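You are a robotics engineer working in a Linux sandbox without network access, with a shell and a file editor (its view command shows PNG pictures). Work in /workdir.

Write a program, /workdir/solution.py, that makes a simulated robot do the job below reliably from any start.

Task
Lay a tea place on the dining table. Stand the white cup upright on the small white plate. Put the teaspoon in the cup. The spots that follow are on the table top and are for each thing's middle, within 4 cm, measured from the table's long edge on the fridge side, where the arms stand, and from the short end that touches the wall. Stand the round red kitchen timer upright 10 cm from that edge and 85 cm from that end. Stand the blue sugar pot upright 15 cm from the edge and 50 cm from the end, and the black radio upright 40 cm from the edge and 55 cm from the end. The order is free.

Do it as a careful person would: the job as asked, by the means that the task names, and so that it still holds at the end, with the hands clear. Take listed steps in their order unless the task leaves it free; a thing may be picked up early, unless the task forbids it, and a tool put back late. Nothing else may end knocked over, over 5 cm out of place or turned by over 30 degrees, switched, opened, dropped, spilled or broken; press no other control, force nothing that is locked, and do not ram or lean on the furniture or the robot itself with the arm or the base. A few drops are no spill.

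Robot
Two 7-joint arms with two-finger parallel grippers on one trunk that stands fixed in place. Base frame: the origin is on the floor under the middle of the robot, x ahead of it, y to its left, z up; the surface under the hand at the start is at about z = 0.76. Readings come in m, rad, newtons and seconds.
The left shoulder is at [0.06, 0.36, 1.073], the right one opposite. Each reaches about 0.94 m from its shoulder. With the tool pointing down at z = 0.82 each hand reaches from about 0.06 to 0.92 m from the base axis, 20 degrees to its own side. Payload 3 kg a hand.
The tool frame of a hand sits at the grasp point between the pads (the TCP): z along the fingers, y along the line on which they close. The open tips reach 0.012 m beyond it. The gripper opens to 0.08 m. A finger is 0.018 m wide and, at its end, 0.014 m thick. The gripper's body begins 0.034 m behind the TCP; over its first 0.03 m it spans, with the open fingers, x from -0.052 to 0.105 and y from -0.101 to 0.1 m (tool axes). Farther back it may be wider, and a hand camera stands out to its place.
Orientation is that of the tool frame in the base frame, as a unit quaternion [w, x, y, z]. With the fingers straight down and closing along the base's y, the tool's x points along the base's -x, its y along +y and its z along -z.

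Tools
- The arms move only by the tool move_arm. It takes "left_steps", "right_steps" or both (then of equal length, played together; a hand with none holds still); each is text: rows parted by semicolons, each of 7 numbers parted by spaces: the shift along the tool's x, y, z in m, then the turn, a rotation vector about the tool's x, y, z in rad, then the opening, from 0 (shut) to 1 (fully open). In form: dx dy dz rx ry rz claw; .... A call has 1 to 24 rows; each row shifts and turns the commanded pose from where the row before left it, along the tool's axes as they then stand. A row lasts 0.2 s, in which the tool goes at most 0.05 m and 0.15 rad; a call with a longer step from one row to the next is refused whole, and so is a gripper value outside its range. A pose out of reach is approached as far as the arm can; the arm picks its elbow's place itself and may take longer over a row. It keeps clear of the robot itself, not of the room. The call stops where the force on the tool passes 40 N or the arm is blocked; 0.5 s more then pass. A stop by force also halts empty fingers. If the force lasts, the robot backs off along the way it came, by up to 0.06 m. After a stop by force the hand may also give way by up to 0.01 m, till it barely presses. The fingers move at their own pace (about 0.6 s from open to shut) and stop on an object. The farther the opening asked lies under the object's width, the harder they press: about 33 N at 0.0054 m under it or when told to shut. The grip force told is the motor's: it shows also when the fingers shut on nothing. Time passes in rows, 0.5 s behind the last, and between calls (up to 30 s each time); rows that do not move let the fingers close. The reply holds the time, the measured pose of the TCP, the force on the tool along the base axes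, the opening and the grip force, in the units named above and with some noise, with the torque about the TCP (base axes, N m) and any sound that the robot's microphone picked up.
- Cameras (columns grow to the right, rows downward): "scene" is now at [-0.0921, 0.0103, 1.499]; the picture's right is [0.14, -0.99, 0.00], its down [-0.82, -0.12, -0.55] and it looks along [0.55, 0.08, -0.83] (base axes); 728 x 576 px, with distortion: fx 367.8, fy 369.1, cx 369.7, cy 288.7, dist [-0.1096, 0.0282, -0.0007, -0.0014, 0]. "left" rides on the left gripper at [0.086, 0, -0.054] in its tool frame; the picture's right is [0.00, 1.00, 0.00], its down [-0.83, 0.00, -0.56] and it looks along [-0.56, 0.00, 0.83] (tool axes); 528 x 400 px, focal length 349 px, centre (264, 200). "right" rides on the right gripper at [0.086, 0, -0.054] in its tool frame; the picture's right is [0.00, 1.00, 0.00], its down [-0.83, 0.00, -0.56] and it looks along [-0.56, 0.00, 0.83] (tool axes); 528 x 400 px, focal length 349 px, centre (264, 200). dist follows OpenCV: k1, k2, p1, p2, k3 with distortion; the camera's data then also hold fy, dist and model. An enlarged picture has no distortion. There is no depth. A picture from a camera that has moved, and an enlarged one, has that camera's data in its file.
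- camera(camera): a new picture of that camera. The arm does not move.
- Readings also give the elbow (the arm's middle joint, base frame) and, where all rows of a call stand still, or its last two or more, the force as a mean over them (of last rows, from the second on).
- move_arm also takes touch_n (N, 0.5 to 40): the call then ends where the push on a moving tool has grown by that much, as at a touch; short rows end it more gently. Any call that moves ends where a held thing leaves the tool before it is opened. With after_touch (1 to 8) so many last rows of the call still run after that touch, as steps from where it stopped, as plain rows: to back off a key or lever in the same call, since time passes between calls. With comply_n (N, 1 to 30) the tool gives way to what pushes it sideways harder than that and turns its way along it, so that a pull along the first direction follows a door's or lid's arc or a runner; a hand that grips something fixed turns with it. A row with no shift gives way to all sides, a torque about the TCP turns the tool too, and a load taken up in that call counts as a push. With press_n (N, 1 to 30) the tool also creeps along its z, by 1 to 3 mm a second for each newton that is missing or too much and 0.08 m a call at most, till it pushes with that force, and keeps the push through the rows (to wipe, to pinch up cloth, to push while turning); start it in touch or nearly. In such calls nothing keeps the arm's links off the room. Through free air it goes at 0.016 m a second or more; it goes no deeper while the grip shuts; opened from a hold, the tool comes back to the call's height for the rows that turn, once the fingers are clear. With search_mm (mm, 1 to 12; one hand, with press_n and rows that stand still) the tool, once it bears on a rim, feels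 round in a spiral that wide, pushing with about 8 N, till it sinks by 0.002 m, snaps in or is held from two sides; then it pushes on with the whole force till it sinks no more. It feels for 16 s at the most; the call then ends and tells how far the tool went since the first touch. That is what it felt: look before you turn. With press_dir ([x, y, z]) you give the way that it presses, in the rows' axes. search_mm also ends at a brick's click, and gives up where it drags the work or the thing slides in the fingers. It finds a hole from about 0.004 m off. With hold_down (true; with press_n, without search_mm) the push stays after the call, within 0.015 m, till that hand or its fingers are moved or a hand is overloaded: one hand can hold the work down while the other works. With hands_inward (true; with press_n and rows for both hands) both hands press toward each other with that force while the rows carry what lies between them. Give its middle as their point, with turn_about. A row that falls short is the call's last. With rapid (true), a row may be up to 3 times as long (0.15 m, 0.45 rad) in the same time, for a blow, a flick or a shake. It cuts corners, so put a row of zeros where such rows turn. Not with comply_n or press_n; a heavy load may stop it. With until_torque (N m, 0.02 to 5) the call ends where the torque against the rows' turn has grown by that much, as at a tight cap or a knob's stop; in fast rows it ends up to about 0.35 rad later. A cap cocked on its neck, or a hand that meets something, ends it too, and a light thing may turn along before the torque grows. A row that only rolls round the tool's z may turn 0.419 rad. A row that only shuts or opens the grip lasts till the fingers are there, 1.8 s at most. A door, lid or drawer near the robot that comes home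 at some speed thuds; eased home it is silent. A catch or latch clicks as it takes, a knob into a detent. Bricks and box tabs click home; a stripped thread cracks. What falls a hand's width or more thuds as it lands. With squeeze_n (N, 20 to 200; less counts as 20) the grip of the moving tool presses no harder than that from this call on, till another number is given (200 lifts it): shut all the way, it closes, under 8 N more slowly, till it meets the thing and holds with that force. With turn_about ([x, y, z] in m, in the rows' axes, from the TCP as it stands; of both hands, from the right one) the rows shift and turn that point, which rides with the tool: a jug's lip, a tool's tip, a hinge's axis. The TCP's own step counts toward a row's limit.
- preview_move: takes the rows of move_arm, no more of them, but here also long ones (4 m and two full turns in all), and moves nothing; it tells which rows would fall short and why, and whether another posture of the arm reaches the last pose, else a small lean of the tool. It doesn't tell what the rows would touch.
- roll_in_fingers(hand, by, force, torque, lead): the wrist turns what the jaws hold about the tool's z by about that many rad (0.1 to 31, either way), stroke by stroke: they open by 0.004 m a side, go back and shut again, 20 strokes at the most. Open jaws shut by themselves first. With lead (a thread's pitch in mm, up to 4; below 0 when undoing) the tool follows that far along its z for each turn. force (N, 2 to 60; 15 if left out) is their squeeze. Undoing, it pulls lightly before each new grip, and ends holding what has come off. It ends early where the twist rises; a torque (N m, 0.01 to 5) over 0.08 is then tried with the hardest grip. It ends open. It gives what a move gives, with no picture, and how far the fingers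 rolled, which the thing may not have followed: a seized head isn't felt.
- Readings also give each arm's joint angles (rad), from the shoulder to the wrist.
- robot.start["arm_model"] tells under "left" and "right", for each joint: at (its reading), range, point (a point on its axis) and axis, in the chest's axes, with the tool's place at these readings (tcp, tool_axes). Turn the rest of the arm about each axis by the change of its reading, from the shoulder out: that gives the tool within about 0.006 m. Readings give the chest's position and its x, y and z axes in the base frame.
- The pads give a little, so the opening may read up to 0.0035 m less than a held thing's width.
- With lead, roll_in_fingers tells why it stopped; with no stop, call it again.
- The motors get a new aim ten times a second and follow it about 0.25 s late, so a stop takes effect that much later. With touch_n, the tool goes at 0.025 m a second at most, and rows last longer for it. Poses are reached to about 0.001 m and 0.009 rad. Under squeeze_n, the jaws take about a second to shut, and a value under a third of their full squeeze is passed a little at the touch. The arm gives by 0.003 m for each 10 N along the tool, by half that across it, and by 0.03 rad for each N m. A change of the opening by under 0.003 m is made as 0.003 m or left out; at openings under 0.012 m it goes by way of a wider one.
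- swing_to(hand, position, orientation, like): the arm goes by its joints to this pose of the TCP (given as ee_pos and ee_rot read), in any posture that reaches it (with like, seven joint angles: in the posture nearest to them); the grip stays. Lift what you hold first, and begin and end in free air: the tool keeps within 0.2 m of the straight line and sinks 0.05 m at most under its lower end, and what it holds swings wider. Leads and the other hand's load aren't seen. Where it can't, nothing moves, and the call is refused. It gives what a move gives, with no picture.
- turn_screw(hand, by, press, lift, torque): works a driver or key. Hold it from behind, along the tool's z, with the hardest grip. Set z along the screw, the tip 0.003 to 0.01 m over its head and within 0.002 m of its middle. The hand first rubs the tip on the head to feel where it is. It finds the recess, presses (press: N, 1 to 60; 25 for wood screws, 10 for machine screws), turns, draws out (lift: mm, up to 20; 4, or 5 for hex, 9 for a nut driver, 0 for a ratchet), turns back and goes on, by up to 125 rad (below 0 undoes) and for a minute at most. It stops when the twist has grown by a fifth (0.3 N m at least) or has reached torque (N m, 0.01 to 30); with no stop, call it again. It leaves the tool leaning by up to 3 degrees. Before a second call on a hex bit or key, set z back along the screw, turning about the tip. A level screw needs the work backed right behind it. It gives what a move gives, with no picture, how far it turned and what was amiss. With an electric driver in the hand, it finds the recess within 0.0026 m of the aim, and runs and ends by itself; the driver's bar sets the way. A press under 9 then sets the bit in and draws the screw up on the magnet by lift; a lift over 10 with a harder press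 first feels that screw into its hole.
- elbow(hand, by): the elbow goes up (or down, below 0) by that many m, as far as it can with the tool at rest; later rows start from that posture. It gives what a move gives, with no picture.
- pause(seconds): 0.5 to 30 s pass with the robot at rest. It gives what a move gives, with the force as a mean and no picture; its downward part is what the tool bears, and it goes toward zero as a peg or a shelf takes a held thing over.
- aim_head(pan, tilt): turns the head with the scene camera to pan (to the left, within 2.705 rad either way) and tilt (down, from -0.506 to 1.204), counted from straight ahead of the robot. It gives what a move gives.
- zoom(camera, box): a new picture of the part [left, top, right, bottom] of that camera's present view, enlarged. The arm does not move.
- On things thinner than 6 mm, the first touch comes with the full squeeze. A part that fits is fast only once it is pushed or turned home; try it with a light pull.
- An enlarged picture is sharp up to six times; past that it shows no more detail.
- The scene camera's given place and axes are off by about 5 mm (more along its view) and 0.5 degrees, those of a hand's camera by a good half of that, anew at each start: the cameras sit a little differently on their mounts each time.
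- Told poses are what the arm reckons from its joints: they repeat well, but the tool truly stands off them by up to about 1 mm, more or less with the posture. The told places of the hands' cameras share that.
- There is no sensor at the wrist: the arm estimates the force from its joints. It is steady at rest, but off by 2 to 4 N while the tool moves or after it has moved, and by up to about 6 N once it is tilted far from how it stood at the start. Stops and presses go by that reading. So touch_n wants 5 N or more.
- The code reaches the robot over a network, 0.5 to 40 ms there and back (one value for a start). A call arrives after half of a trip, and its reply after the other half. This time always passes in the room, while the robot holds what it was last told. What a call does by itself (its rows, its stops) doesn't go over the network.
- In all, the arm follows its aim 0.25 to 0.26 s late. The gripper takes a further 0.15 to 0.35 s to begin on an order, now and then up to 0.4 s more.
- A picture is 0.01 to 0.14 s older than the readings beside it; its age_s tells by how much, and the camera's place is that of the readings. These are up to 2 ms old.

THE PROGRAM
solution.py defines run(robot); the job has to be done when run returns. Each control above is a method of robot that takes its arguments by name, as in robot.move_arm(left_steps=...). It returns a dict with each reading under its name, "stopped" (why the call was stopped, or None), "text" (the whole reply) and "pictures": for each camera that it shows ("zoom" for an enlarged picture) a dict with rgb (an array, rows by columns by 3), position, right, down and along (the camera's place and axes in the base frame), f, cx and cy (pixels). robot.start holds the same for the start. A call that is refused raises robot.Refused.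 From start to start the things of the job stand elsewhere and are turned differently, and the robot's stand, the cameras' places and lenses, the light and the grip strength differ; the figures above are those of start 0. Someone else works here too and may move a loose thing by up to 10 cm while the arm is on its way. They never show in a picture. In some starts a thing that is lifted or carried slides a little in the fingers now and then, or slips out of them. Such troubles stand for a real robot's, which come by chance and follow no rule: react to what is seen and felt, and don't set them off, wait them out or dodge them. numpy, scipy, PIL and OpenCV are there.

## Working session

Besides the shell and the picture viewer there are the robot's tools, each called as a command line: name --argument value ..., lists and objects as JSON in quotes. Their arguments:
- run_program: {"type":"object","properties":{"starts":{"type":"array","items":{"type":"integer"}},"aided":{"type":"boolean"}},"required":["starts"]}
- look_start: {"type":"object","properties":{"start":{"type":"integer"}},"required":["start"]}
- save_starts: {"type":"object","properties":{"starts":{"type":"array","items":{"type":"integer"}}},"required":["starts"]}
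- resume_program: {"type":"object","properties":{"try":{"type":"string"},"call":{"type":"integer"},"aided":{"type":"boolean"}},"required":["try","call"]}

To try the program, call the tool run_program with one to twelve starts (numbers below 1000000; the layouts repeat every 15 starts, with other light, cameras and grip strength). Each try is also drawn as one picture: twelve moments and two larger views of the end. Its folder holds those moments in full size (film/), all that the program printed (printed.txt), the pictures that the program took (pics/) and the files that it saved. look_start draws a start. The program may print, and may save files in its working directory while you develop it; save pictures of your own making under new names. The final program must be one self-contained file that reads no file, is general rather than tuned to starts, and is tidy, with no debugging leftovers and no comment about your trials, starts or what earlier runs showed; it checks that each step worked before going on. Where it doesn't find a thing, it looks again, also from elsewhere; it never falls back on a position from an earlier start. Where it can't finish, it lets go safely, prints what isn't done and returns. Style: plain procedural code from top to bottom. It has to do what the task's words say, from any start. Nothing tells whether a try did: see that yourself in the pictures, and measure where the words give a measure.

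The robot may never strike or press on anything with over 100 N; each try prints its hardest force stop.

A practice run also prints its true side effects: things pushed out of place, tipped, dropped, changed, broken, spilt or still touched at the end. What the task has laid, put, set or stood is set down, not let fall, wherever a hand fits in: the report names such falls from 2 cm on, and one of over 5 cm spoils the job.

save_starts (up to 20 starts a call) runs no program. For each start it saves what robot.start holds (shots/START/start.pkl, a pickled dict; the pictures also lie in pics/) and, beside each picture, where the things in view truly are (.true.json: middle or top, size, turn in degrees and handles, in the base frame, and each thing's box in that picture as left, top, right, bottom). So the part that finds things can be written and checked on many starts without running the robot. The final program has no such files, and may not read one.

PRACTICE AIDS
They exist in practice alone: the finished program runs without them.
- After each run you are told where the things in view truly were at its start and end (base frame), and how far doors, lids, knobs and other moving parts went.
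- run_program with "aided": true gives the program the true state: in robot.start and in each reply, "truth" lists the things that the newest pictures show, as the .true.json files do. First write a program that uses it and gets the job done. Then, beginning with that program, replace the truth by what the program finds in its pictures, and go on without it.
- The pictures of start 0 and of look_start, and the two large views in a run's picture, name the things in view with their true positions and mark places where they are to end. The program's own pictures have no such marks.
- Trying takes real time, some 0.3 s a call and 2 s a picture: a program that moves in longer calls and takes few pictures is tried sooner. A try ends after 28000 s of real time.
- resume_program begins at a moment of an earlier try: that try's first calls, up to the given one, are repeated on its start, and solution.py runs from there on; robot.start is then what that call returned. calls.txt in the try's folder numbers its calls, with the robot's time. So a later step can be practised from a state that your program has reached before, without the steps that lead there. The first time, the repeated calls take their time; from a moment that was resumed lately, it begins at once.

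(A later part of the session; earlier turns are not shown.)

run_program --starts '[15,1,17]' --aided true

```text
start 15: the program ran to its end; ended at 178 s after 167 calls; force stops 0; side effects: none; picture: runs/005_start15/film.png
truly, at the start (base frame, m): tea cup middle [0.45, -0.373, 0.795], turned 161.0 degrees; dessert plate middle [0.638, -0.139, 0.772], turned 91.0 degrees; teaspoon middle [0.56, 0.189, 0.764], turned 90.0 degrees; kitchen timer middle [0.661, 0.421, 0.777], turned 178.0 degrees; dining table top [0.715, -0.205, 0.76], turned 90.0 degrees; sugar pot middle [0.43, 0.25, 0.803], turned -170.0 degrees; radio middle [0.84, -0.289, 0.856], turned 121.0 degrees; recipe file middle [0.5, 0.52, 0.915], turned 98.0 degrees; dial middle [0.661, 0.421, 0.808], turned to 0.0 degrees (shut 0.0, open 355.0)
truly, at the end (base frame, m): tea cup middle [0.622, -0.13, 0.8], turned 151.0 degrees; dessert plate middle [0.638, -0.139, 0.772], turned 91.0 degrees; teaspoon middle [0.651, -0.151, 0.825], turned 140.0 degrees; kitchen timer middle [0.429, -0.139, 0.777], turned 147.0 degrees; dining table top [0.715, -0.205, 0.76], turned 90.0 degrees; sugar pot middle [0.479, 0.215, 0.803], turned -167.0 degrees; radio middle [0.728, 0.156, 0.856], turned 136.0 degrees; recipe file middle [0.5, 0.52, 0.915], turned 98.0 degrees
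truly, parts that move: dial turns from 0 (shut) to 355 (open) degrees: 0 at the start, 0 to 0 on the way, 0 at the end; radio tuning knob turns from 0 (shut) to 270 (open) degrees: 0 at the start, 0 to 0 on the way, 0 at the end
01]) [0.6608, -0.1589, 0.8907] [-0.3, 0.0, 0.6] 0.0108 25.1 [0.761, 0.791, -0.051, 1.585, 0.082, 0.199, -0.037] 
   125.3 left ([0.651, -0.151, 0.825], 140.0, 54, [0.766, 0.884]) [0.6279, -0.1317, 0.9567] [0.6, 0.0, 0.7] 0.0298 0.1 [0.775, 0.555, -0.063, 1.806, 0.072, 0.213, -0.03] 
pot right cost 0.01 [0.374 0.283 0.824 1.047 0.    0.   ] [0.424 0.242 0.824 1.047 0.    0.   ] rise 0.025
   141.0 gripped [0.373, 0.2822, 0.8241] [0.7, -1.3, -0.6] 0.0074 24.8 [0.869, 0.85, 0.312, 1.482, -0.319, 0.862, 0.243] 
   141.9 lifted ([0.43, 0.255, 0.825], -166.0, 2, [0.778, 0.871]) [0.374, 0.2822, 0.8486] [1.1, 0.0, -5.4] 0.0072 24.7 [0.846, 0.81, 0.335, 1.491, -0.293, 0.892, 0.22] 
   143.1 over ([0.479, 0.215, 0.826], -167.0, 2, [0.781, 0.871]) ([0.638, -0.139, 0.772], 91.0, 0, [0.76, 0.784]) ([0.622, -0.13, 0.8], 151.0, 1, [0.764, 0.836]) [0.4237, 0.2427, 0.8487] [1.0, 0.1, -4.3] 0.0072 25.0 [0.766, 0.771, 0.319, 1.553, -0.293, 0.862, 0.148] 
   145.9 down ([0.479, 0.216, 0.803], -167.0, 0, [0.76, 0.846]) [0.4233, 0.2435, 0.8245] [0.9, -0.5, -3.0] 0.0072 24.8 [0.787, 0.815, 0.297, 1.541, -0.316, 0.833, 0.169] stopped in row 7 (right hand): the force on the tool changed by as much as was asked; the 
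   148.6 left ([0.479, 0.215, 0.803], -167.0, 0, [0.76, 0.845]) [0.424, 0.2423, 0.9037] [0.3, -0.4, -0.1] 0.0403 0.1 [0.75, 0.688, 0.342, 1.545, -0.262, 0.956, 0.131] 
radio right cost 1.29 [ 0.84  -0.289  0.946 -1.03   0.45   0.   ] [ 0.73   0.16   0.946 -0.768  0.45   0.   ] rise 0.025
   162.4 gripped [0.8397, -0.2884, 0.9453] [0.0, 1.4, -1.8] 0.0118 24.7 [0.166, 0.696, -0.113, 1.504, 0.492, 0.585, 0.754] 
   163.5 lifted ([0.841, -0.29, 0.881], 121.0, 1, [0.785, 0.978]) [0.8405, -0.2887, 0.9703] [0.7, 0.5, -13.5] 0.0118 25.3 [0.173, 0.663, -0.127, 1.492, 0.471, 0.63, 0.778] 
   168.2 over ([0.731, 0.159, 0.878], 136.0, 3, [0.779, 0.976]) ([0.638, -0.139, 0.772], 91.0, 0, [0.76, 0.784]) ([0.622, -0.13, 0.8], 151.0, 1, [0.764, 0.836]) [0.7313, 0.1603, 0.9723] [1.1, -0.6, -11.8] 0.0118 24.4 [0.731, 0.897, -0.126, 1.107, 0.234, 0.707, 1.3] 
   170.8 down ([0.73, 0.158, 0.857], 136.0, 3, [0.759, 0.955]) [0.7305, 0.1591, 0.9517] [1.4, -0.3, -9.4] 0.0118 25.1 [0.726, 0.913, -0.115, 1.133, 0.243, 0.663, 1.29] stopped in row 7 (right hand): the force on the tool changed by as much as was asked; the 
   173.6 left ([0.728, 0.156, 0.856], 136.0, 0, [0.76, 0.952]) [0.7061, 0.1343, 1.0237] [2.0, 1.5, -1.5] 0.0397 0.1 [0.737, 0.689, -0.124, 1.335, 0.234, 0.686, 1.272] 
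left: []

start 1: the program ran to its end; ended at 163 s after 148 calls; force stops 0; side effects: none; picture: runs/005_start1/film.png
truly, at the start (base frame, m): tea cup middle [0.437, -0.385, 0.795], turned -113.0 degrees; dessert plate middle [0.426, -0.052, 0.772], turned -10.0 degrees; teaspoon middle [0.715, 0.317, 0.764], turned -15.0 degrees; kitchen timer middle [0.65, 0.23, 0.777], turned 90.0 degrees; dining table top [0.715, -0.255, 0.76], turned 90.0 degrees; sugar pot middle [0.453, 0.237, 0.803], turned -9.0 degrees; radio middle [0.733, -0.207, 0.856], turned -100.0 degrees; dial middle [0.65, 0.23, 0.808], turned to 0.0 degrees (shut 0.0, open 355.0); recipe file middle [0.5, 0.47, 0.915], turned 98.0 degrees; radio tuning knob middle [0.665, -0.295, 0.816], turned to 0.0 degrees (shut 0.0, open 270.0); radio volume knob middle [0.673, -0.249, 0.816], turned to 0.0 degrees (shut 0.0, open 270.0)
truly, at the end (base frame, m): tea cup middle [0.418, -0.07, 0.8], turned -113.0 degrees; dessert plate middle [0.426, -0.052, 0.772], turned -10.0 degrees; teaspoon middle [0.413, -0.041, 0.826], turned -43.0 degrees; kitchen timer middle [0.43, -0.19, 0.777], turned 48.0 degrees; dining table top [0.715, -0.255, 0.76], turned 90.0 degrees; sugar pot middle [0.476, 0.161, 0.803], turned -12.0 degrees; radio middle [0.732, 0.111, 0.856], turned -55.0 degrees; recipe file middle [0.5, 0.47, 0.915], turned 98.0 degrees
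truly, parts that move: dial turns from 0 (shut) to 355 (open) degrees: 0 at the start, 0 to 0 on the way, 0 at the end; radio tuning knob turns from 0 (shut) to 270 (open) degrees: 0 at the start, 0 to 0 on the way, 0 at the end; radio volume knob turns from 0 (shut) to 270 (open) degrees: 0 at the start, 0 to 0 on the way, 0 at the end
292, 0.89] [0.3, 0.6, -2.6] 0.0108 33.1 [0.848, 0.96, -0.033, 1.175, 0.066, 2.178, 0.023] 
   112.4 left ([0.413, -0.041, 0.826], -43.0, 54, [0.766, 0.885]) [0.4347, -0.0607, 0.9093] [1.3, 1.2, -3.4] 0.0298 0.1 [0.824, 1.333, -0.007, 0.438, 0.07, 2.538, 0.056] 
pot right cost 0.01 [0.397 0.27  0.824 1.047 0.    0.   ] [0.424 0.192 0.824 1.047 0.    0.   ] rise 0.025
   128.0 gripped [0.396, 0.2694, 0.8239] [1.0, 0.3, -0.5] 0.0047 32.9 [1.037, 0.817, 0.058, 1.494, -0.07, 0.833, 0.073] 
   128.9 lifted ([0.448, 0.237, 0.825], -12.0, 3, [0.779, 0.872]) [0.3968, 0.2689, 0.8487] [-1.4, -1.1, -5.4] 0.0047 33.0 [1.014, 0.773, 0.077, 1.504, -0.047, 0.866, 0.052] 
   130.3 over ([0.475, 0.161, 0.828], -12.0, 1, [0.783, 0.872]) ([0.426, -0.052, 0.772], -10.0, 0, [0.76, 0.784]) ([0.418, -0.07, 0.8], -113.0, 1, [0.764, 0.836]) [0.4232, 0.1929, 0.8492] [0.8, 0.0, -3.8] 0.0047 32.9 [0.956, 0.625, 0.037, 1.766, -0.037, 0.752, -0.033] 
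   133.1 down ([0.475, 0.161, 0.804], -12.0, 1, [0.76, 0.848]) [0.4231, 0.1929, 0.8249] [-0.9, -0.5, -1.8] 0.0047 32.9 [0.958, 0.668, 0.035, 1.765, -0.047, 0.707, -0.024] stopped in row 7 (right hand): the force on the tool changed by as much as was asked; the 
   135.8 left ([0.476, 0.161, 0.803], -12.0, 0, [0.76, 0.845]) [0.4235, 0.1928, 0.9046] [0.1, -2.5, -2.1] 0.0397 0.0 [0.942, 0.532, 0.054, 1.759, -0.038, 0.855, -0.033] 
radio right cost 0.98 [ 0.733 -0.207  0.946  1.396 -0.3    0.   ] [ 0.73   0.11   0.946  2.182 -0.3    0.   ] rise 0.025
   148.6 gripped [0.7326, -0.2071, 0.9456] [-1.1, -0.7, 0.9] 0.0116 33.0 [0.602, 0.482, -0.389, 1.871, 0.091, 0.546, -1.19] 
   149.5 lifted ([0.733, -0.207, 0.881], -100.0, 0, [0.785, 0.978]) [0.7328, -0.2073, 0.9709] [0.2, -2.9, -13.3] 0.0116 33.5 [0.607, 0.443, -0.398, 1.859, 0.072, 0.599, -1.182] 
   152.8 over ([0.73, 0.11, 0.882], -55.0, 0, [0.785, 0.978]) ([0.426, -0.052, 0.772], -10.0, 0, [0.76, 0.784]) ([0.418, -0.07, 0.8], -113.0, 1, [0.764, 0.836]) [0.7306, 0.1094, 0.9715] [-0.4, -0.4, -11.3] 0.0116 32.4 [0.653, 0.833, -0.065, 1.159, 0.065, 0.853, -1.599] 
   155.8 down ([0.732, 0.111, 0.856], -55.0, 0, [0.76, 0.952]) [0.7312, 0.11, 0.9457] [-0.8, -1.2, -7.6] 0.0116 33.6 [0.653, 0.862, -0.063, 1.178, 0.054, 0.801, -1.59] stopped in row 7 (right hand): the force on the tool changed by as much as was asked; the 
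   158.5 left ([0.732, 0.111, 0.856], -55.0, 0, [0.76, 0.952]) [0.7103, 0.0973, 1.0221] [-0.3, -0.5, -3.1] 0.0395 0.1 [0.651, 0.682, -0.054, 1.288, 0.037, 0.869, -1.592] 
left: []

start 17: the program ran to its end; ended at 157 s after 140 calls; force stops 0; side effects: none; picture: runs/005_start17/film.png
truly, at the start (base frame, m): tea cup middle [0.426, -0.322, 0.795], turned -100.0 degrees; dessert plate middle [0.49, 0.02, 0.772], turned 90.0 degrees; teaspoon middle [0.559, 0.38, 0.764], turned 10.0 degrees; kitchen timer middle [0.822, 0.343, 0.777], turned -52.0 degrees; dining table top [0.665, -0.205, 0.76], turned 90.0 degrees; sugar pot middle [0.364, 0.299, 0.803], turned -110.0 degrees; radio middle [0.843, -0.087, 0.856], turned -8.0 degrees; recipe file middle [0.45, 0.52, 0.915], turned 98.0 degrees; radio volume knob middle [0.887, -0.145, 0.816], turned to 0.0 degrees (shut 0.0, open 270.0); radio tuning knob middle [0.934, -0.151, 0.816], turned to 0.0 degrees (shut 0.0, open 270.0)
truly, at the end (base frame, m): tea cup middle [0.486, 0.001, 0.8], turned -100.0 degrees; dessert plate middle [0.49, 0.02, 0.772], turned 90.0 degrees; teaspoon middle [0.474, 0.029, 0.825], turned -30.0 degrees; kitchen timer middle [0.381, -0.14, 0.777], turned -52.0 degrees; dining table top [0.665, -0.205, 0.76], turned 90.0 degrees; sugar pot middle [0.438, 0.217, 0.803], turned -119.0 degrees; radio middle [0.68, 0.159, 0.856], turned 7.0 degrees; recipe file middle [0.45, 0.52, 0.915], turned 98.0 degrees
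truly, parts that move: radio volume knob turns from 0 (shut) to 270 (open) degrees: 0 at the start, 0 to 0 on the way, 0 at the end; radio tuning knob turns from 0 (shut) to 270 (open) degrees: 0 at the start, 0 to 0 on the way, 0 at the end; dial turns from 0 (shut) to 355 (open) degrees: 0 at the start, 0 to 0 on the way, 0 at the end
) [0.4867, 0.1776, 0.8263] [-0.2, 0.0, -4.1] 0.0048 43.8 [0.929, 0.73, -0.033, 1.649, 0.04, 0.757, -0.18] stopped in row 7 (right hand): the force on the tool changed by as much as was asked; the 
   103.5 left ([0.438, 0.217, 0.803], -119.0, 0, [0.76, 0.845]) [0.4858, 0.1772, 0.9063] [-0.8, 0.1, -0.6] 0.0396 0.1 [0.925, 0.595, -0.03, 1.653, 0.028, 0.89, -0.171] 
spoon left cost 2.51 [ 0.52   0.373  0.774  0.175  0.    -0.2  ] [ 0.469  0.035  0.876 -0.611  0.     0.971] rise 0.025
   115.8 gripped [0.5195, 0.3731, 0.7741] [-2.7, -0.7, 2.9] 0.0096 44.4 [0.19, 0.424, -0.087, 2.569, 0.576, -0.045, -0.29] 
   116.8 lifted ([0.559, 0.38, 0.787], 10.0, 1, [0.783, 0.79]) [0.52, 0.3731, 0.7971] [0.9, 0.8, -1.1] 0.0096 43.7 [0.267, 0.349, -0.171, 2.594, 0.555, 0.014, -0.269] 
   121.4 over ([0.472, 0.03, 0.925], -34.0, 67, [0.858, 0.991]) ([0.49, 0.02, 0.772], 90.0, 0, [0.76, 0.784]) ([0.486, 0.001, 0.8], -100.0, 1, [0.764, 0.836]) [0.4663, 0.0337, 0.966] [-1.3, 3.7, 0.0] 0.0096 44.0 [0.784, 0.693, -0.166, 1.377, 0.101, 2.049, -0.016] 
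   125.8 down ([0.474, 0.032, 0.836], -34.0, 67, [0.77, 0.903]) [0.4685, 0.0351, 0.8778] [-2.0, 2.6, -1.4] 0.0096 43.6 [0.766, 0.815, -0.148, 1.403, 0.112, 1.902, -0.017] 
   128.3 left ([0.474, 0.029, 0.825], -30.0, 54, [0.766, 0.885]) [0.5231, -0.0039, 0.9234] [0.1, 1.7, -0.9] 0.0297 0.1 [0.709, 1.084, -0.127, 0.791, 0.122, 2.236, 0.01] 
radio right cost 1.10 [ 0.843 -0.087  0.946 -0.14   0.15  -0.3  ] [ 0.68   0.16   0.946  0.122  0.15  -0.3  ] rise 0.025
   141.6 gripped [0.8428, -0.0872, 0.9462] [0.1, -1.0, -0.3] 0.0117 44.0 [0.522, 0.908, -0.293, 1.14, 0.304, 0.792, 0.361] 
   143.3 lifted ([0.843, -0.087, 0.881], -8.0, 0, [0.785, 0.978]) [0.8434, -0.0871, 0.9717] [-0.1, -2.5, -12.2] 0.0117 44.2 [0.525, 0.885, -0.302, 1.114, 0.286, 0.846, 0.372] 
   146.2 over ([0.682, 0.16, 0.88], 7.0, 0, [0.784, 0.977]) ([0.49, 0.02, 0.772], 90.0, 0, [0.76, 0.784]) ([0.486, 0.001, 0.8], -100.0, 1, [0.764, 0.836]) [0.6811, 0.1612, 0.9702] [-0.1, -1.4, -12.1] 0.0117 43.4 [0.895, 0.799, -0.272, 1.264, 0.199, 0.773, 0.518] 
   149.2 down ([0.68, 0.16, 0.856], 7.0, 0, [0.76, 0.953]) [0.6796, 0.1598, 0.9463] [-0.3, -1.7, -7.2] 0.0117 43.9 [0.892, 0.82, -0.264, 1.29, 0.201, 0.726, 0.517] stopped in row 7 (right hand): the force on the tool changed by as much as was asked; the 
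   152.7 left ([0.68, 0.159, 0.856], 7.0, 0, [0.76, 0.952]) [0.6577, 0.1453, 1.0201] [-0.2, 0.6, -1.5] 0.0399 0.0 [0.925, 0.641, -0.284, 1.401, 0.162, 0.792, 0.531] 
left: []
```

```bash
cd /workdir && ls -la . src dev runs && cat src/a_head.py
```

```text
.:
total 68
drwxr-xr-x  8 agent agent  4096 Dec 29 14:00 .
drwxr-xr-x 22 root  root   4096 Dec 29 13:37 ..
drwxr-xr-x  2 agent agent  4096 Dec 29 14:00 dev
drwxr-xr-x  2 agent agent  4096 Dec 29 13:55 pics
drwxr-xr-x  8 agent agent  4096 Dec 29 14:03 runs
drwxr-xr-x 17 agent agent  4096 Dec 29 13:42 shots
-rw-r--r--  1 agent agent 29996 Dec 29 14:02 solution.py
drwxr-xr-x  2 agent agent  4096 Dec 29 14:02 src
drwxr-xr-x  3 agent agent  4096 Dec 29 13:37 start0
-rw-r--r--  1 agent agent   548 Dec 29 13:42 summ.py

dev:
total 24
drwxr-xr-x 2 agent agent 4096 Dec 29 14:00 .
drwxr-xr-x 8 agent agent 4096 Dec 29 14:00 ..
-rw-r--r-- 1 agent agent 1018 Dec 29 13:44 base.py
-rw-r--r-- 1 agent agent 1916 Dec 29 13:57 meas.py
-rw-r--r-- 1 agent agent  653 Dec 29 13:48 mont.py
-rw-r--r-- 1 agent agent 1783 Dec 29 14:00 tplan.py

runs:
total 32
drwxr-xr-x 8 agent agent 4096 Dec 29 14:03 .
drwxr-xr-x 8 agent agent 4096 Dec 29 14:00 ..
drwxr-xr-x 3 agent agent 4096 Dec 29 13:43 002_start3
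drwxr-xr-x 4 agent agent 4096 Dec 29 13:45 003_start1
drwxr-xr-x 4 agent agent 4096 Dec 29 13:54 004_start1
drwxr-xr-x 4 agent agent 4096 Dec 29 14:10 005_start1
drwxr-xr-x 4 agent agent 4096 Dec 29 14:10 005_start15
drwxr-xr-x 4 agent agent 4096 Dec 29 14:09 005_start17

src:
total 48
drwxr-xr-x 2 agent agent  4096 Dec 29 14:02 .
drwxr-xr-x 8 agent agent  4096 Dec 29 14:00 ..
-rw-r--r-- 1 agent agent  8700 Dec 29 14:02 a_head.py
-rw-r--r-- 1 agent agent 10801 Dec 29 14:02 b_plan.py
-rw-r--r-- 1 agent agent  3350 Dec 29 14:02 c_move.py
-rw-r--r-- 1 agent agent   603 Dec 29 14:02 dev_log.py
-rw-r--r-- 1 agent agent  6542 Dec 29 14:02 dev_truth.py
"""Lay a tea place: cup on the plate, spoon in the cup, timer, pot and radio on their spots.

Lengths are in metres, angles in radians, places in the robot's base frame.
A thing's place is (x, y, z of its foot, yaw). A tool pose is (x, y, z, yaw, roll, pitch):
with all angles zero the fingers point down and the hand camera is on the robot's side.
"""
import itertools

import cv2
import numpy as np
from scipy.optimize import least_squares
from scipy.spatial.transform import Rotation

TABLE_Z = 0.76
TABLE_SIZE = (0.75, 1.8)
UP = np.array([0.0, 0.0, 1.0])
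SIDE = {"left": 1, "right": -1}
PARK = {"left": (0.42, 0.38, 1.26, 0, 0, 0), "right": (0.40, -0.50, 1.26, 0, 0, 0)}

# The jobs in order of preference, and the spots as (from the long edge, from the wall end).
JOBS = ("cup", "timer", "spoon", "pot", "radio")
SPOTS = {"timer": (0.10, 0.85), "pot": (0.15, 0.50), "radio": (0.40, 0.55)}

# Each thing as upright rounded blocks: (shift along x, half length, half width, rounding, height).
BLOCKS = {
    "cup": [(0, 0, 0, 0.032, 0.070), (0.048, 0.016, 0, 0.007, 0.066)],
    "plate": [(0, 0, 0, 0.075, 0.024)],
    "spoon": [(-0.020, 0.045, 0, 0.006, 0.005), (0.048, 0.008, 0, 0.0145, 0.007)],
    "timer": [(0, 0, 0, 0.031, 0.062)],
    "pot": [(0, 0, 0, 0.068, 0.085)],
    "radio": [(0, 0.115, 0.028, 0.015, 0.160), (0, 0.093, 0, 0.006, 0.192), (0, 0.105, 0.050, 0.010, 0.070)],
    "file": [(0, 0.110, 0.040, 0, 0.310)],
    "stirrer": [(0.028, 0.028, 0, 0.028, 0.130)],
    "wall": [(0, 1.5, 0.05, 0, 1.5)],
}
PLATE_FLOOR = 0.005
CUP_FLOOR = 0.007
SPOON_TIP = np.array([0.0705, 0, 0.004])
SPOON_LEAN = 0.40
HOVER = 0.09

# Finger gap on the way to a thing, and the range that the gap reads once it is held.
OPEN_GAP = {"cup": 0.08, "timer": 0.08, "pot": 0.04, "radio": 0.04, "spoon": 0.03}
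HELD_GAP = {"cup": (0.056, 0.068), "timer": (0.054, 0.066), "pot": (0.0008, 0.012),
            "radio": (0.005, 0.018), "spoon": (0.002, 0.015)}


# ---------------------------------------------------------------- geometry

def wrap(angle):
    return (angle + np.pi) % (2 * np.pi) - np.pi


def unit(vectors):
    return vectors / np.maximum(np.linalg.norm(vectors, axis=-1, keepdims=True), 1e-9)


def heading(angle):
    return np.stack([np.cos(angle), np.sin(angle), 0 * angle], -1)


def turned(points, angle):
    """Points turned about the vertical."""
    points = np.asarray(points, float)
    return (points[..., :1] * heading(angle) + points[..., 1:2] * heading(angle + np.pi / 2)
            + points[..., 2:3] * UP)


def tool_axes(poses):
    return Rotation.from_euler("ZXY", np.asarray(poses)[..., 3:] + (0, 0, np.pi)).as_matrix()


def shifted(poses, shift):
    poses = np.array(poses, float)
    poses[..., :3] += shift
    return poses


def backed_off(poses, distance):
    """Tool poses drawn back along the fingers."""
    return shifted(poses, -distance * tool_axes(poses)[..., 2])


def with_tool(poses, points):
    """Points given in the tool frame, for each of the poses."""
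    return poses[..., None, :3] + points @ np.swapaxes(tool_axes(poses), -1, -2)


def between(start, end, step, turn):
    """Poses from start (left out) to end, at most step and turn apart."""
    change = end - start
    count = max(np.linalg.norm(change[:3]) / step, np.abs(change[3:]).sum() / turn, 1)
    return np.linspace(start, end, int(np.ceil(count)) + 1)[1:]


def distance_to(things, points):
    """Distance of each point from the nearest of the things."""
    nearest = np.full(points.shape[:-1], 1.0)
    for name, (x, y, z, yaw) in things.items():
        dx, dy = points[..., 0] - x, points[..., 1] - y
        along = dx * np.cos(yaw) + dy * np.sin(yaw)
        across = np.abs(dy * np.cos(yaw) - dx * np.sin(yaw))
        for shift, length, width, rounding, height in BLOCKS[name]:
            a, b = np.abs(along - shift) - length, across - width
            side = np.hypot(np.maximum(a, 0), np.maximum(b, 0)) + np.minimum(np.maximum(a, b), 0) - rounding
            above = points[..., 2] - z - height
            nearest = np.minimum(nearest, np.where((side > 0) & (above > 0), np.hypot(side, above),
                                                   np.maximum(side, above)))
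    return nearest


def footprint(name):
    """Points that cover a thing's underside, in its own frame."""
    points = []
    for shift, length, width, rounding, _ in BLOCKS[name]:
        xs = np.linspace(-length, length, int(length / 0.012) + 1 + (length > 0))
        core = [(shift + x, y, 0) for x in xs for y in {-width, width}]
        points += core
        for x, y, _ in core:
            count = 20 if not length else 8 if abs(x - shift) == length else 2
            points += list((x, y, 0) + rounding * heading(np.pi / 2 + np.arange(count) * 2 * np.pi / count))
    return np.array(points, float)


def without(things, *names):
    return {name: place for name, place in things.items() if name not in names}


def on_table(table, from_edge, from_end):
    """The point of the table top at these distances from its near edge and its wall end."""
    return table[:3] + turned(np.stack([from_edge, -np.asarray(from_end), 0 * np.asarray(from_end)], -1), table[3])


def table_measures(table, points):
    """The distances of points from the table's near edge and its wall end."""
    return turned(points[..., :3] - table[:3], -table[3])[..., :2] * (1, -1)


# ---------------------------------------------------------------- the robot's own shape

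def hand_balls(gap):
    """The hand as balls (x, y, z, radius) in the tool frame; the first four are the fingers."""
    balls = [(0, side * (gap / 2 + out), z, radius) for side in (-1, 1)
             for out, z, radius in ((0.007, 0.002, 0.011), (0.013, -0.020, 0.014))]
    for y in np.linspace(-0.094, 0.094, 11):
        balls += [(x, y, -0.040, 0.007) for x in (-0.016, 0.016)] + [(0, 0.8 * y, -0.080, 0.030)]
    balls += [(-0.044, y, z, 0.010) for y in (-0.015, 0.015) for z in (-0.046, -0.075)]
    balls += [(0.090, 0, -0.062, 0.022), (0.055, 0, -0.085, 0.012), (0, 0, -0.125, 0.050),
              (0.050, 0.030, -0.140, 0.035), (0.050, -0.030, -0.140, 0.035), (0, 0, -0.200, 0.058)]
    return np.array(balls)


def arm_shape(hand, poses):
    """For tool poses, with the elbow up: balls along the arm, and how awkward each pose is."""
    axes = tool_axes(poses)
    fingers = axes[..., 2]
    shoulder = np.array([0.06, 0.36 * SIDE[hand], 1.073])
    flange = poses[..., :3] - 0.207 * fingers
    azimuth = np.arctan2(flange[..., 1] - shoulder[1], flange[..., 0] - shoulder[0])
    sideways = heading(azimuth + np.pi / 2)
    outward = unit(np.cross(fingers, sideways))
    wrist = flange - 0.088 * outward
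    span = np.linalg.norm(wrist - shoulder, axis=-1, keepdims=True)
    line = (wrist - shoulder) / span
    part = np.clip((span ** 2 + 0.327 ** 2 - 0.393 ** 2) / (2 * span), -0.327, 0.327)
    elbow = shoulder + part * line + np.sqrt(0.327 ** 2 - part ** 2) * unit(np.cross(line, sideways))
    centres = [wrist + share * (elbow - wrist) for share in (0, 0.15, 0.3, 0.5, 0.75, 1)]
    centres += [wrist + share * (elbow - wrist) - 0.075 * SIDE[hand] * sideways for share in (0, 0.2)]

    bend = np.arcsin(np.clip((unit(wrist - elbow) * outward).sum(-1), -1, 1)) - 0.2
    lean = np.abs((fingers * sideways).sum(-1)) / (np.abs(bend) + 0.25)
    twist = SIDE[hand] * (poses[..., 3] - azimuth)
    span = span[..., 0]
    possible = (span > 0.235) & (span < 0.708) & (bend > -0.42) & (twist > -3.5) & (twist < 1.93)
    strain = (lean + 2 * np.maximum(-bend, 0) + 12 * np.maximum(span - 0.67, 0)
              + 0.08 * np.abs(twist) + 1.5 * np.maximum(np.abs(twist + 0.79) - 2.3, 0))
    return np.stack(centres, -2), np.where(possible, strain, np.inf)


def in_twist_range(hand, poses):
    """The same poses with the whole turns of yaw that the last joint can make."""
    poses = np.array(poses, float)
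    middle = np.arctan2(poses[..., 1] - 0.36 * SIDE[hand], poses[..., 0] - 0.06) - 0.79 * SIDE[hand]
    poses[..., 3] = middle + wrap(poses[..., 3] - middle)
    return poses


def clearance(hand, poses, gap, things, load=None):
    """For each tool pose: the least room around hand, arm and load, and the arm's strain."""
    balls = hand_balls(gap)
    centres = with_tool(poses, balls[:, :3])
    arm, strain = arm_shape(hand, poses)
    room = np.minimum((distance_to(things, centres) - balls[:, 3]).min(-1),
                      (distance_to(things, arm) - 0.065).min(-1))
    room = np.minimum(room, 2 * (centres[..., 4:, 2] - balls[4:, 3] - TABLE_Z).min(-1))
    if load is not None:
        room = np.minimum(room, distance_to(things, with_tool(poses, load)).min(-1))
    return room, strain
```

```bash
cd /workdir && cat src/b_plan.py src/c_move.py
```

```text
# ---------------------------------------------------------------- planning

def grips(name):
    """Ways to hold a thing: tool poses in its own frame, and the cost of each."""
    options = []
    circle = np.arange(24) * np.pi / 12
    if name == "cup":
        options = [((0, 0, 0.048 + 0.03 * abs(pitch), yaw, 0, pitch), 1.5 * abs(pitch) + abs(np.sin(yaw)) * 0.3)
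                   for yaw in circle if abs(np.cos(yaw)) > 0.6 for pitch in (0, -0.3, 0.3)]
    elif name == "timer":
        options = [((0, 0, 0.032 + 0.028 * abs(pitch), yaw, 0, pitch), 3 * abs(pitch))
                   for yaw in circle for pitch in (0, -0.25, 0.25, -0.5)]
    elif name == "pot":
        options = [((*(0.065 * heading(yaw + side * np.pi / 2))[:2], 0.064 + 0.03 * abs(pitch), yaw, 0, pitch),
                    2 * abs(pitch)) for yaw in circle for side in (-1, 1) for pitch in (0, -0.25, 0.25)]
    elif name == "radio":
        options = [((0, 0, 0.186, yaw, roll, pitch), 1.2 * abs(roll) + 2 * abs(pitch)) for yaw in (0, np.pi)
                   for roll in np.arange(-6, 7) * 0.15 for pitch in np.arange(-3, 4) * 0.15]
    elif name == "spoon":
        for yaw, pitch in [(np.pi, 0.6), (np.pi, 0.5), (np.pi, 0.35), (np.pi, 0.2), (0, -0.2), (0, 0)]:
            height = 0.012 * np.cos(pitch) + 0.009 * abs(np.sin(pitch))
            options += [((x, 0, height, yaw, 0, pitch), 0.6 - abs(pitch) + 10 * abs(x + 0.04))
                        for x in (-0.03, -0.04, -0.055)]
    poses, costs = np.array([pose for pose, _ in options]), np.array([cost for _, cost in options])
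    balls = hand_balls(OPEN_GAP[name])[4:]
    room = (distance_to({name: (0, 0, 0, 0)}, with_tool(poses, balls[:, :3])) - balls[:, 3]).min(-1)
    return poses[room > 0.002], costs[room > 0.002]


def holding(place, grip):
    """The tool pose that holds a thing at this place with this grip."""
    pose = np.broadcast_to(grip, np.broadcast_shapes(place.shape[:-1], grip.shape[:-1]) + (6,)).copy()
    pose[..., :3] = place[..., :3] + turned(grip[..., :3], place[..., 3])
    pose[..., 3] += place[..., 3]
    return pose


def in_hand(grip, points):
    """Points of a thing's own frame in the frame of the tool that holds it."""
    return (points - grip[:3]) @ tool_axes(grip)


def tipped_into_cup(place, grip, lean):
    """The tool pose that stands the spoon's tip on the cup's floor, the handle leaning along the place's yaw."""
    pose = np.zeros(grip.shape)
    pose[..., 3] = place[..., 3] + grip[..., 3] + np.pi
    pose[..., 5] = grip[..., 5] + np.cos(grip[..., 3]) * (np.pi / 2 - lean)
    to_tip = np.einsum("...ij,...kj,...k->...i", tool_axes(pose), tool_axes(grip), SPOON_TIP - grip[..., :3])
    return shifted(pose, place[..., :3] + CUP_FLOOR * UP - 0.009 * heading(place[..., 3]) - to_tip)


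def letting_go(name, place, grip, in_cup):
    return tipped_into_cup(place, grip, SPOON_LEAN) if in_cup else holding(place, grip)


def crowding(room):
    return np.where(room > 0.006, 1500 * np.maximum(0.04 - room, 0) ** 2, np.inf)


def endings(hand, things, name, targets, picks, grips_, costs):
    """The best ways to finish these grips at one of the targets (None: in the cup), as plans."""
    in_cup = targets is None
    others = without(things, name)
    options = np.array([(*target[:3], things[name][3] + turn, target[3]) for turn in np.arange(24) * np.pi / 12
                        for target in targets or [(*things["cup"][:3], 0)]])
    places, place_costs = options[:, :4], options[:, 4]
    beside = without(others, "plate") if not in_cup and places[0, 2] > TABLE_Z else others
    if not in_cup:
        outline = places[:, None, :3] + turned(footprint(name), places[:, None, 3])
        place_costs = place_costs + crowding(distance_to(beside, outline).min(-1))
    which, where = np.nonzero(np.isfinite(costs[:, None] + place_costs))
    if not len(which):
        return []
    puts = in_twist_range(hand, letting_go(name, places[where], grips_[which], in_cup))
    totals = (costs[which] + place_costs[where] + 0.15 * np.abs(puts[:, 3] - picks[which, 3])
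              + np.maximum(arm_shape(hand, puts)[1], arm_shape(hand, shifted(puts, 0.06 * UP))[1]))
    order = np.argsort(totals)[:np.isfinite(totals).sum()]
    found = []
    for batch in np.split(order, np.arange(200, len(order), 200)):
        if not len(batch) or len(found) >= 8 and totals[batch[0]] > found[0]["cost"]:
            break
        room = np.minimum(*(clearance(hand, backed_off(puts[batch], back), OPEN_GAP[name], beside)[0]
                            for back in (0, 0.05)))
        found += [{"name": name, "hand": hand, "in cup": in_cup, "cost": cost, "grip": grips_[which[k]],
                   "pick": picks[which[k]], "put": puts[k], "place": places[where[k]]}
                  for k, cost in zip(batch, totals[batch] + crowding(room)) if np.isfinite(cost)]
        found = sorted(found, key=lambda plan: plan["cost"])[:8]
    return found


def plans(things, name, targets):
    """Ways to bring a thing to one of the targets, the best first."""
    all_grips, grip_costs = grips(name)
    found = []
    for hand in SIDE:
        picks = in_twist_range(hand, holding(things[name], all_grips))
        rooms, strains = zip(*(clearance(hand, backed_off(picks, back), OPEN_GAP[name], without(things, name))
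                               for back in (0, HOVER)))
        costs = grip_costs + crowding(np.minimum(*rooms)) + np.maximum(*strains)
        found += endings(hand, things, name, targets, picks, all_grips, costs)
    return sorted(found, key=lambda plan: plan["cost"])


def route(world, hand, start, end, gap, things, load=None, least_rise=0.0):
    """Waypoints from start to end: up, across (round what is in the way) and down, as low as is clear."""
    middle = (start + end) / 2
    ways = []
    for rise in (0, 0.02, 0.045, 0.075, 0.11, 0.15, 0.2, 0.27, 0.35):
        first, last = shifted(start, (least_rise + rise) * UP), shifted(end, (least_rise + rise) * UP)
        floor = min(first[2], last[2])
        first[2], last[2] = max(start[2] + least_rise, floor), max(end[2] + least_rise, floor)
        ways.append((8 * rise, [first, last]))
        for dx, dy in itertools.product(np.arange(-4, 5) * 0.06, repeat=2):
            via = shifted(middle, (dx, dy, 0))
            via[2] = (first[2] + last[2]) / 2
            extra = np.linalg.norm(via[:3] - first[:3]) + np.linalg.norm(via[:3] - last[:3]) \
                - np.linalg.norm(last[:3] - first[:3])
            if extra < 0.3:
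                ways.append((8 * rise + extra + 0.2 * np.hypot(dx, dy) + 0.02, [first, via, last]))
    for _, way in sorted(ways, key=lambda option: option[0]):
        poses = np.vstack([way[0]] + [between(a, b, 0.025, 0.15) for a, b in zip(way, way[1:])])
        if not np.isfinite(arm_shape(hand, poses[1:])[1]).all():
            continue
        if load is not None:
            points = with_tool(poses, load)
            measures = table_measures(world["table"], points.mean(-2))
            if points[..., 2].min() < TABLE_Z + 0.012 or measures[:, 0].min() < min(0.07, *measures[[0, -1], 0]):
                continue
        room = clearance(hand, poses, gap, things, load)[0]
        travel = np.linalg.norm(poses[:, None, :3] - poses[[0, -1], :3], axis=-1)
        wanted = np.minimum(0.018, (np.minimum(room[[0, -1]], 0.018) - 0.002 + 0.15 * travel).min(-1))
        if (room >= wanted).all():
            return way + [end]
    return None


def goal_targets(world, things, name):
    """Where a thing is to end, as (x, y, z, cost); None for the spoon, which goes into the cup."""
    if name == "spoon":
        return None
    if name == "cup":
        return [(*things["plate"][:2], TABLE_Z + PLATE_FLOOR, 0)]
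    spot = on_table(world["table"], *SPOTS[name])
    return [(*spot, 0)] + [(*(spot + 0.02 * heading(k * np.pi / 3)), 1.0) for k in range(6)]


def is_done(world, things, name):
    if name == "spoon":
        return "stirrer" in things
    if name not in things or name == "cup" and "plate" not in things:
        return False
    miss = np.linalg.norm(things[name][:2] - goal_targets(world, things, name)[0][:2])
    return miss < (0.012 if name == "cup" else 0.03)


def free_targets(world, things, name):
    """Spots to set a thing aside at, the nearest roomy ones first."""
    grid = np.meshgrid(np.arange(0.12, 0.56, 0.06), np.arange(0.25, 1.25, 0.06))
    spots = on_table(world["table"], grid[0].ravel(), grid[1].ravel())
    taken = without(things, name)
    room = distance_to(taken, spots) - {"radio": 0.06, "timer": 0.03}.get(name, 0.07)
    costs = np.linalg.norm(spots - things[name][:3], axis=1) + 4 * np.maximum(0.08 - room, 0)
    chosen = []
    for index in np.argsort(costs):
        if room[index] > 0.015 and all(np.linalg.norm(spots[index] - other[:3]) > 0.08 for other in chosen):
            chosen.append((*spots[index], 0))
    return chosen[:30]


def after(things, plan):
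    return {**without(things, plan["name"]), "stirrer" if plan["in cup"] else plan["name"]: plan["place"]}


def clearing_plans(world, things, name, limit):
    """Yields moves after which a job can be done: of a thing in its way, or of the thing itself part way."""
    targets = goal_targets(world, things, name)

    def can_do(state):
        return any(plan["cost"] < limit for plan in plans(state, name, targets))

    fixed = (name, "cup") if name == "spoon" or "stirrer" in things else (name,)
    movable = [other for other in JOBS if other in things and other not in fixed]
    groups = [group for size in (0, 1, 2) for group in itertools.combinations(movable, size)]
    blockers = next((group for group in groups if can_do(without(things, *group))), ())
    for mover in blockers + (name,):
        rest = [other for other in blockers if other != mover and mover != name]
        for target in free_targets(world, things, mover):
            for plan in plans(things, mover, [target])[:1]:
                if plan["cost"] < limit and can_do(without(after(things, plan), *rest)):
                    yield plan


def next_plans(world, things):
    """Yields the moves worth making now: for each job in turn, the job itself or a move that clears its way."""
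    ready = [name for name in JOBS if name in things and not is_done(world, things, name)
             and (name != "cup" or "plate" in things) and (name != "spoon" or is_done(world, things, "cup"))]
    ready.sort(key=lambda name: name != world.get("cleared for"))
    for limit in (3, 8):
        for name in ready:
            yield from (plan for plan in plans(things, name, goal_targets(world, things, name)) if plan["cost"] < limit)
        for name in ready:
            world["cleared for"] = name
            yield from itertools.islice(clearing_plans(world, things, name, limit), 4)


# ---------------------------------------------------------------- moving

def tool_pose(world, hand):
    """The measured pose of a hand, its yaw counted on from the last one."""
    w, x, y, z = world["reading"][hand + "_ee_rot"]
    yaw, roll, pitch = Rotation.from_quat([x, y, z, w]).as_euler("ZXY")
    last = world["yaw"][hand]
    return np.array([*world["reading"][hand + "_ee_pos"], last + wrap(yaw - last), roll, wrap(pitch - np.pi)])


def finger_gap(world, hand):
    return world["reading"][hand + "_finger_gap"]


def rows_text(poses, gap):
    """The rows that lead from each pose to the next."""
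    axes = tool_axes(poses)
    shifts = np.einsum("nji,nj->ni", axes[:-1], np.diff(poses[:, :3], axis=0))
    turns = Rotation.from_matrix(np.swapaxes(axes[:-1], 1, 2) @ axes[1:]).as_rotvec()
    return ";".join(" ".join(f"{value:.5f}" for value in (*shift, *turn, gap / 0.08))
                    for shift, turn in zip(shifts, turns))


def move(world, hand, waypoints, step=0.04, **options):
    """Goes through the waypoints; False if the arm was stopped or ended somewhere else."""
    poses = [tool_pose(world, hand)]
    for waypoint in waypoints:
        if np.abs(waypoint - poses[-1]).max() > 1e-4:
            poses += [poses[-1]] * (len(poses) > 1) + list(between(poses[-1], waypoint, step, 0.13))
    for first in range(1, len(poses), 24):
        batch = np.array([tool_pose(world, hand)] + poses[first:first + 24])
        if np.linalg.norm(batch[0, :3] - poses[first - 1][:3]) > 0.008 or np.abs(batch[0] - poses[first - 1]).max() > 0.018:
            batch = np.array(poses[first - 1:first + 24])
        world["reading"] = world["robot"].move_arm(**{hand + "_steps": rows_text(batch, world["gap"][hand])}, **options)
        turned_to = [pose[3] for pose in batch if np.abs(wrap(pose[3] - tool_pose(world, hand)[3])) < 0.3]
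        world["yaw"][hand] = turned_to[-1] if turned_to else tool_pose(world, hand)[3]
        if world["reading"]["stopped"]:
            return False
    miss = tool_pose(world, hand) - poses[-1]
    return np.linalg.norm(miss[:3]) < 0.012 and np.abs(miss[3:]).max() < 0.08


def set_gap(world, hand, gap):
    world["gap"][hand] = gap
    world["reading"] = world["robot"].move_arm(**{hand + "_steps": rows_text(np.array([tool_pose(world, hand)] * 2), gap)})


def arm_can_follow(world, hand, waypoints):
    poses = [tool_pose(world, hand)]
    for waypoint in waypoints:
        poses += list(between(poses[-1], waypoint, 1.0, 1.0))
    reply = world["robot"].preview_move(**{hand + "_steps": rows_text(np.array(poses[:25]), 0.08)})
    return hand + " hand would fall short" not in reply


def travel(world, things, hand, end):
    """Takes an empty hand to a pose by a clear way."""
    way = route(world, hand, tool_pose(world, hand), end, max(finger_gap(world, hand), world["gap"][hand]), things)
    return way is not None and move(world, hand, way)


def park(world, things, hand):
    """Takes a hand up and out of the scene camera's view."""
    home = np.array(PARK[hand], float)
    if np.abs(tool_pose(world, hand) - home).max() > 0.03:
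        if not travel(world, things, hand, home):
            print('PARK fallback')
            here = tool_pose(world, hand)
            move(world, hand, [shifted(here, max(1.15 - here[2], 0) * UP)])
            move(world, hand, [home])
```

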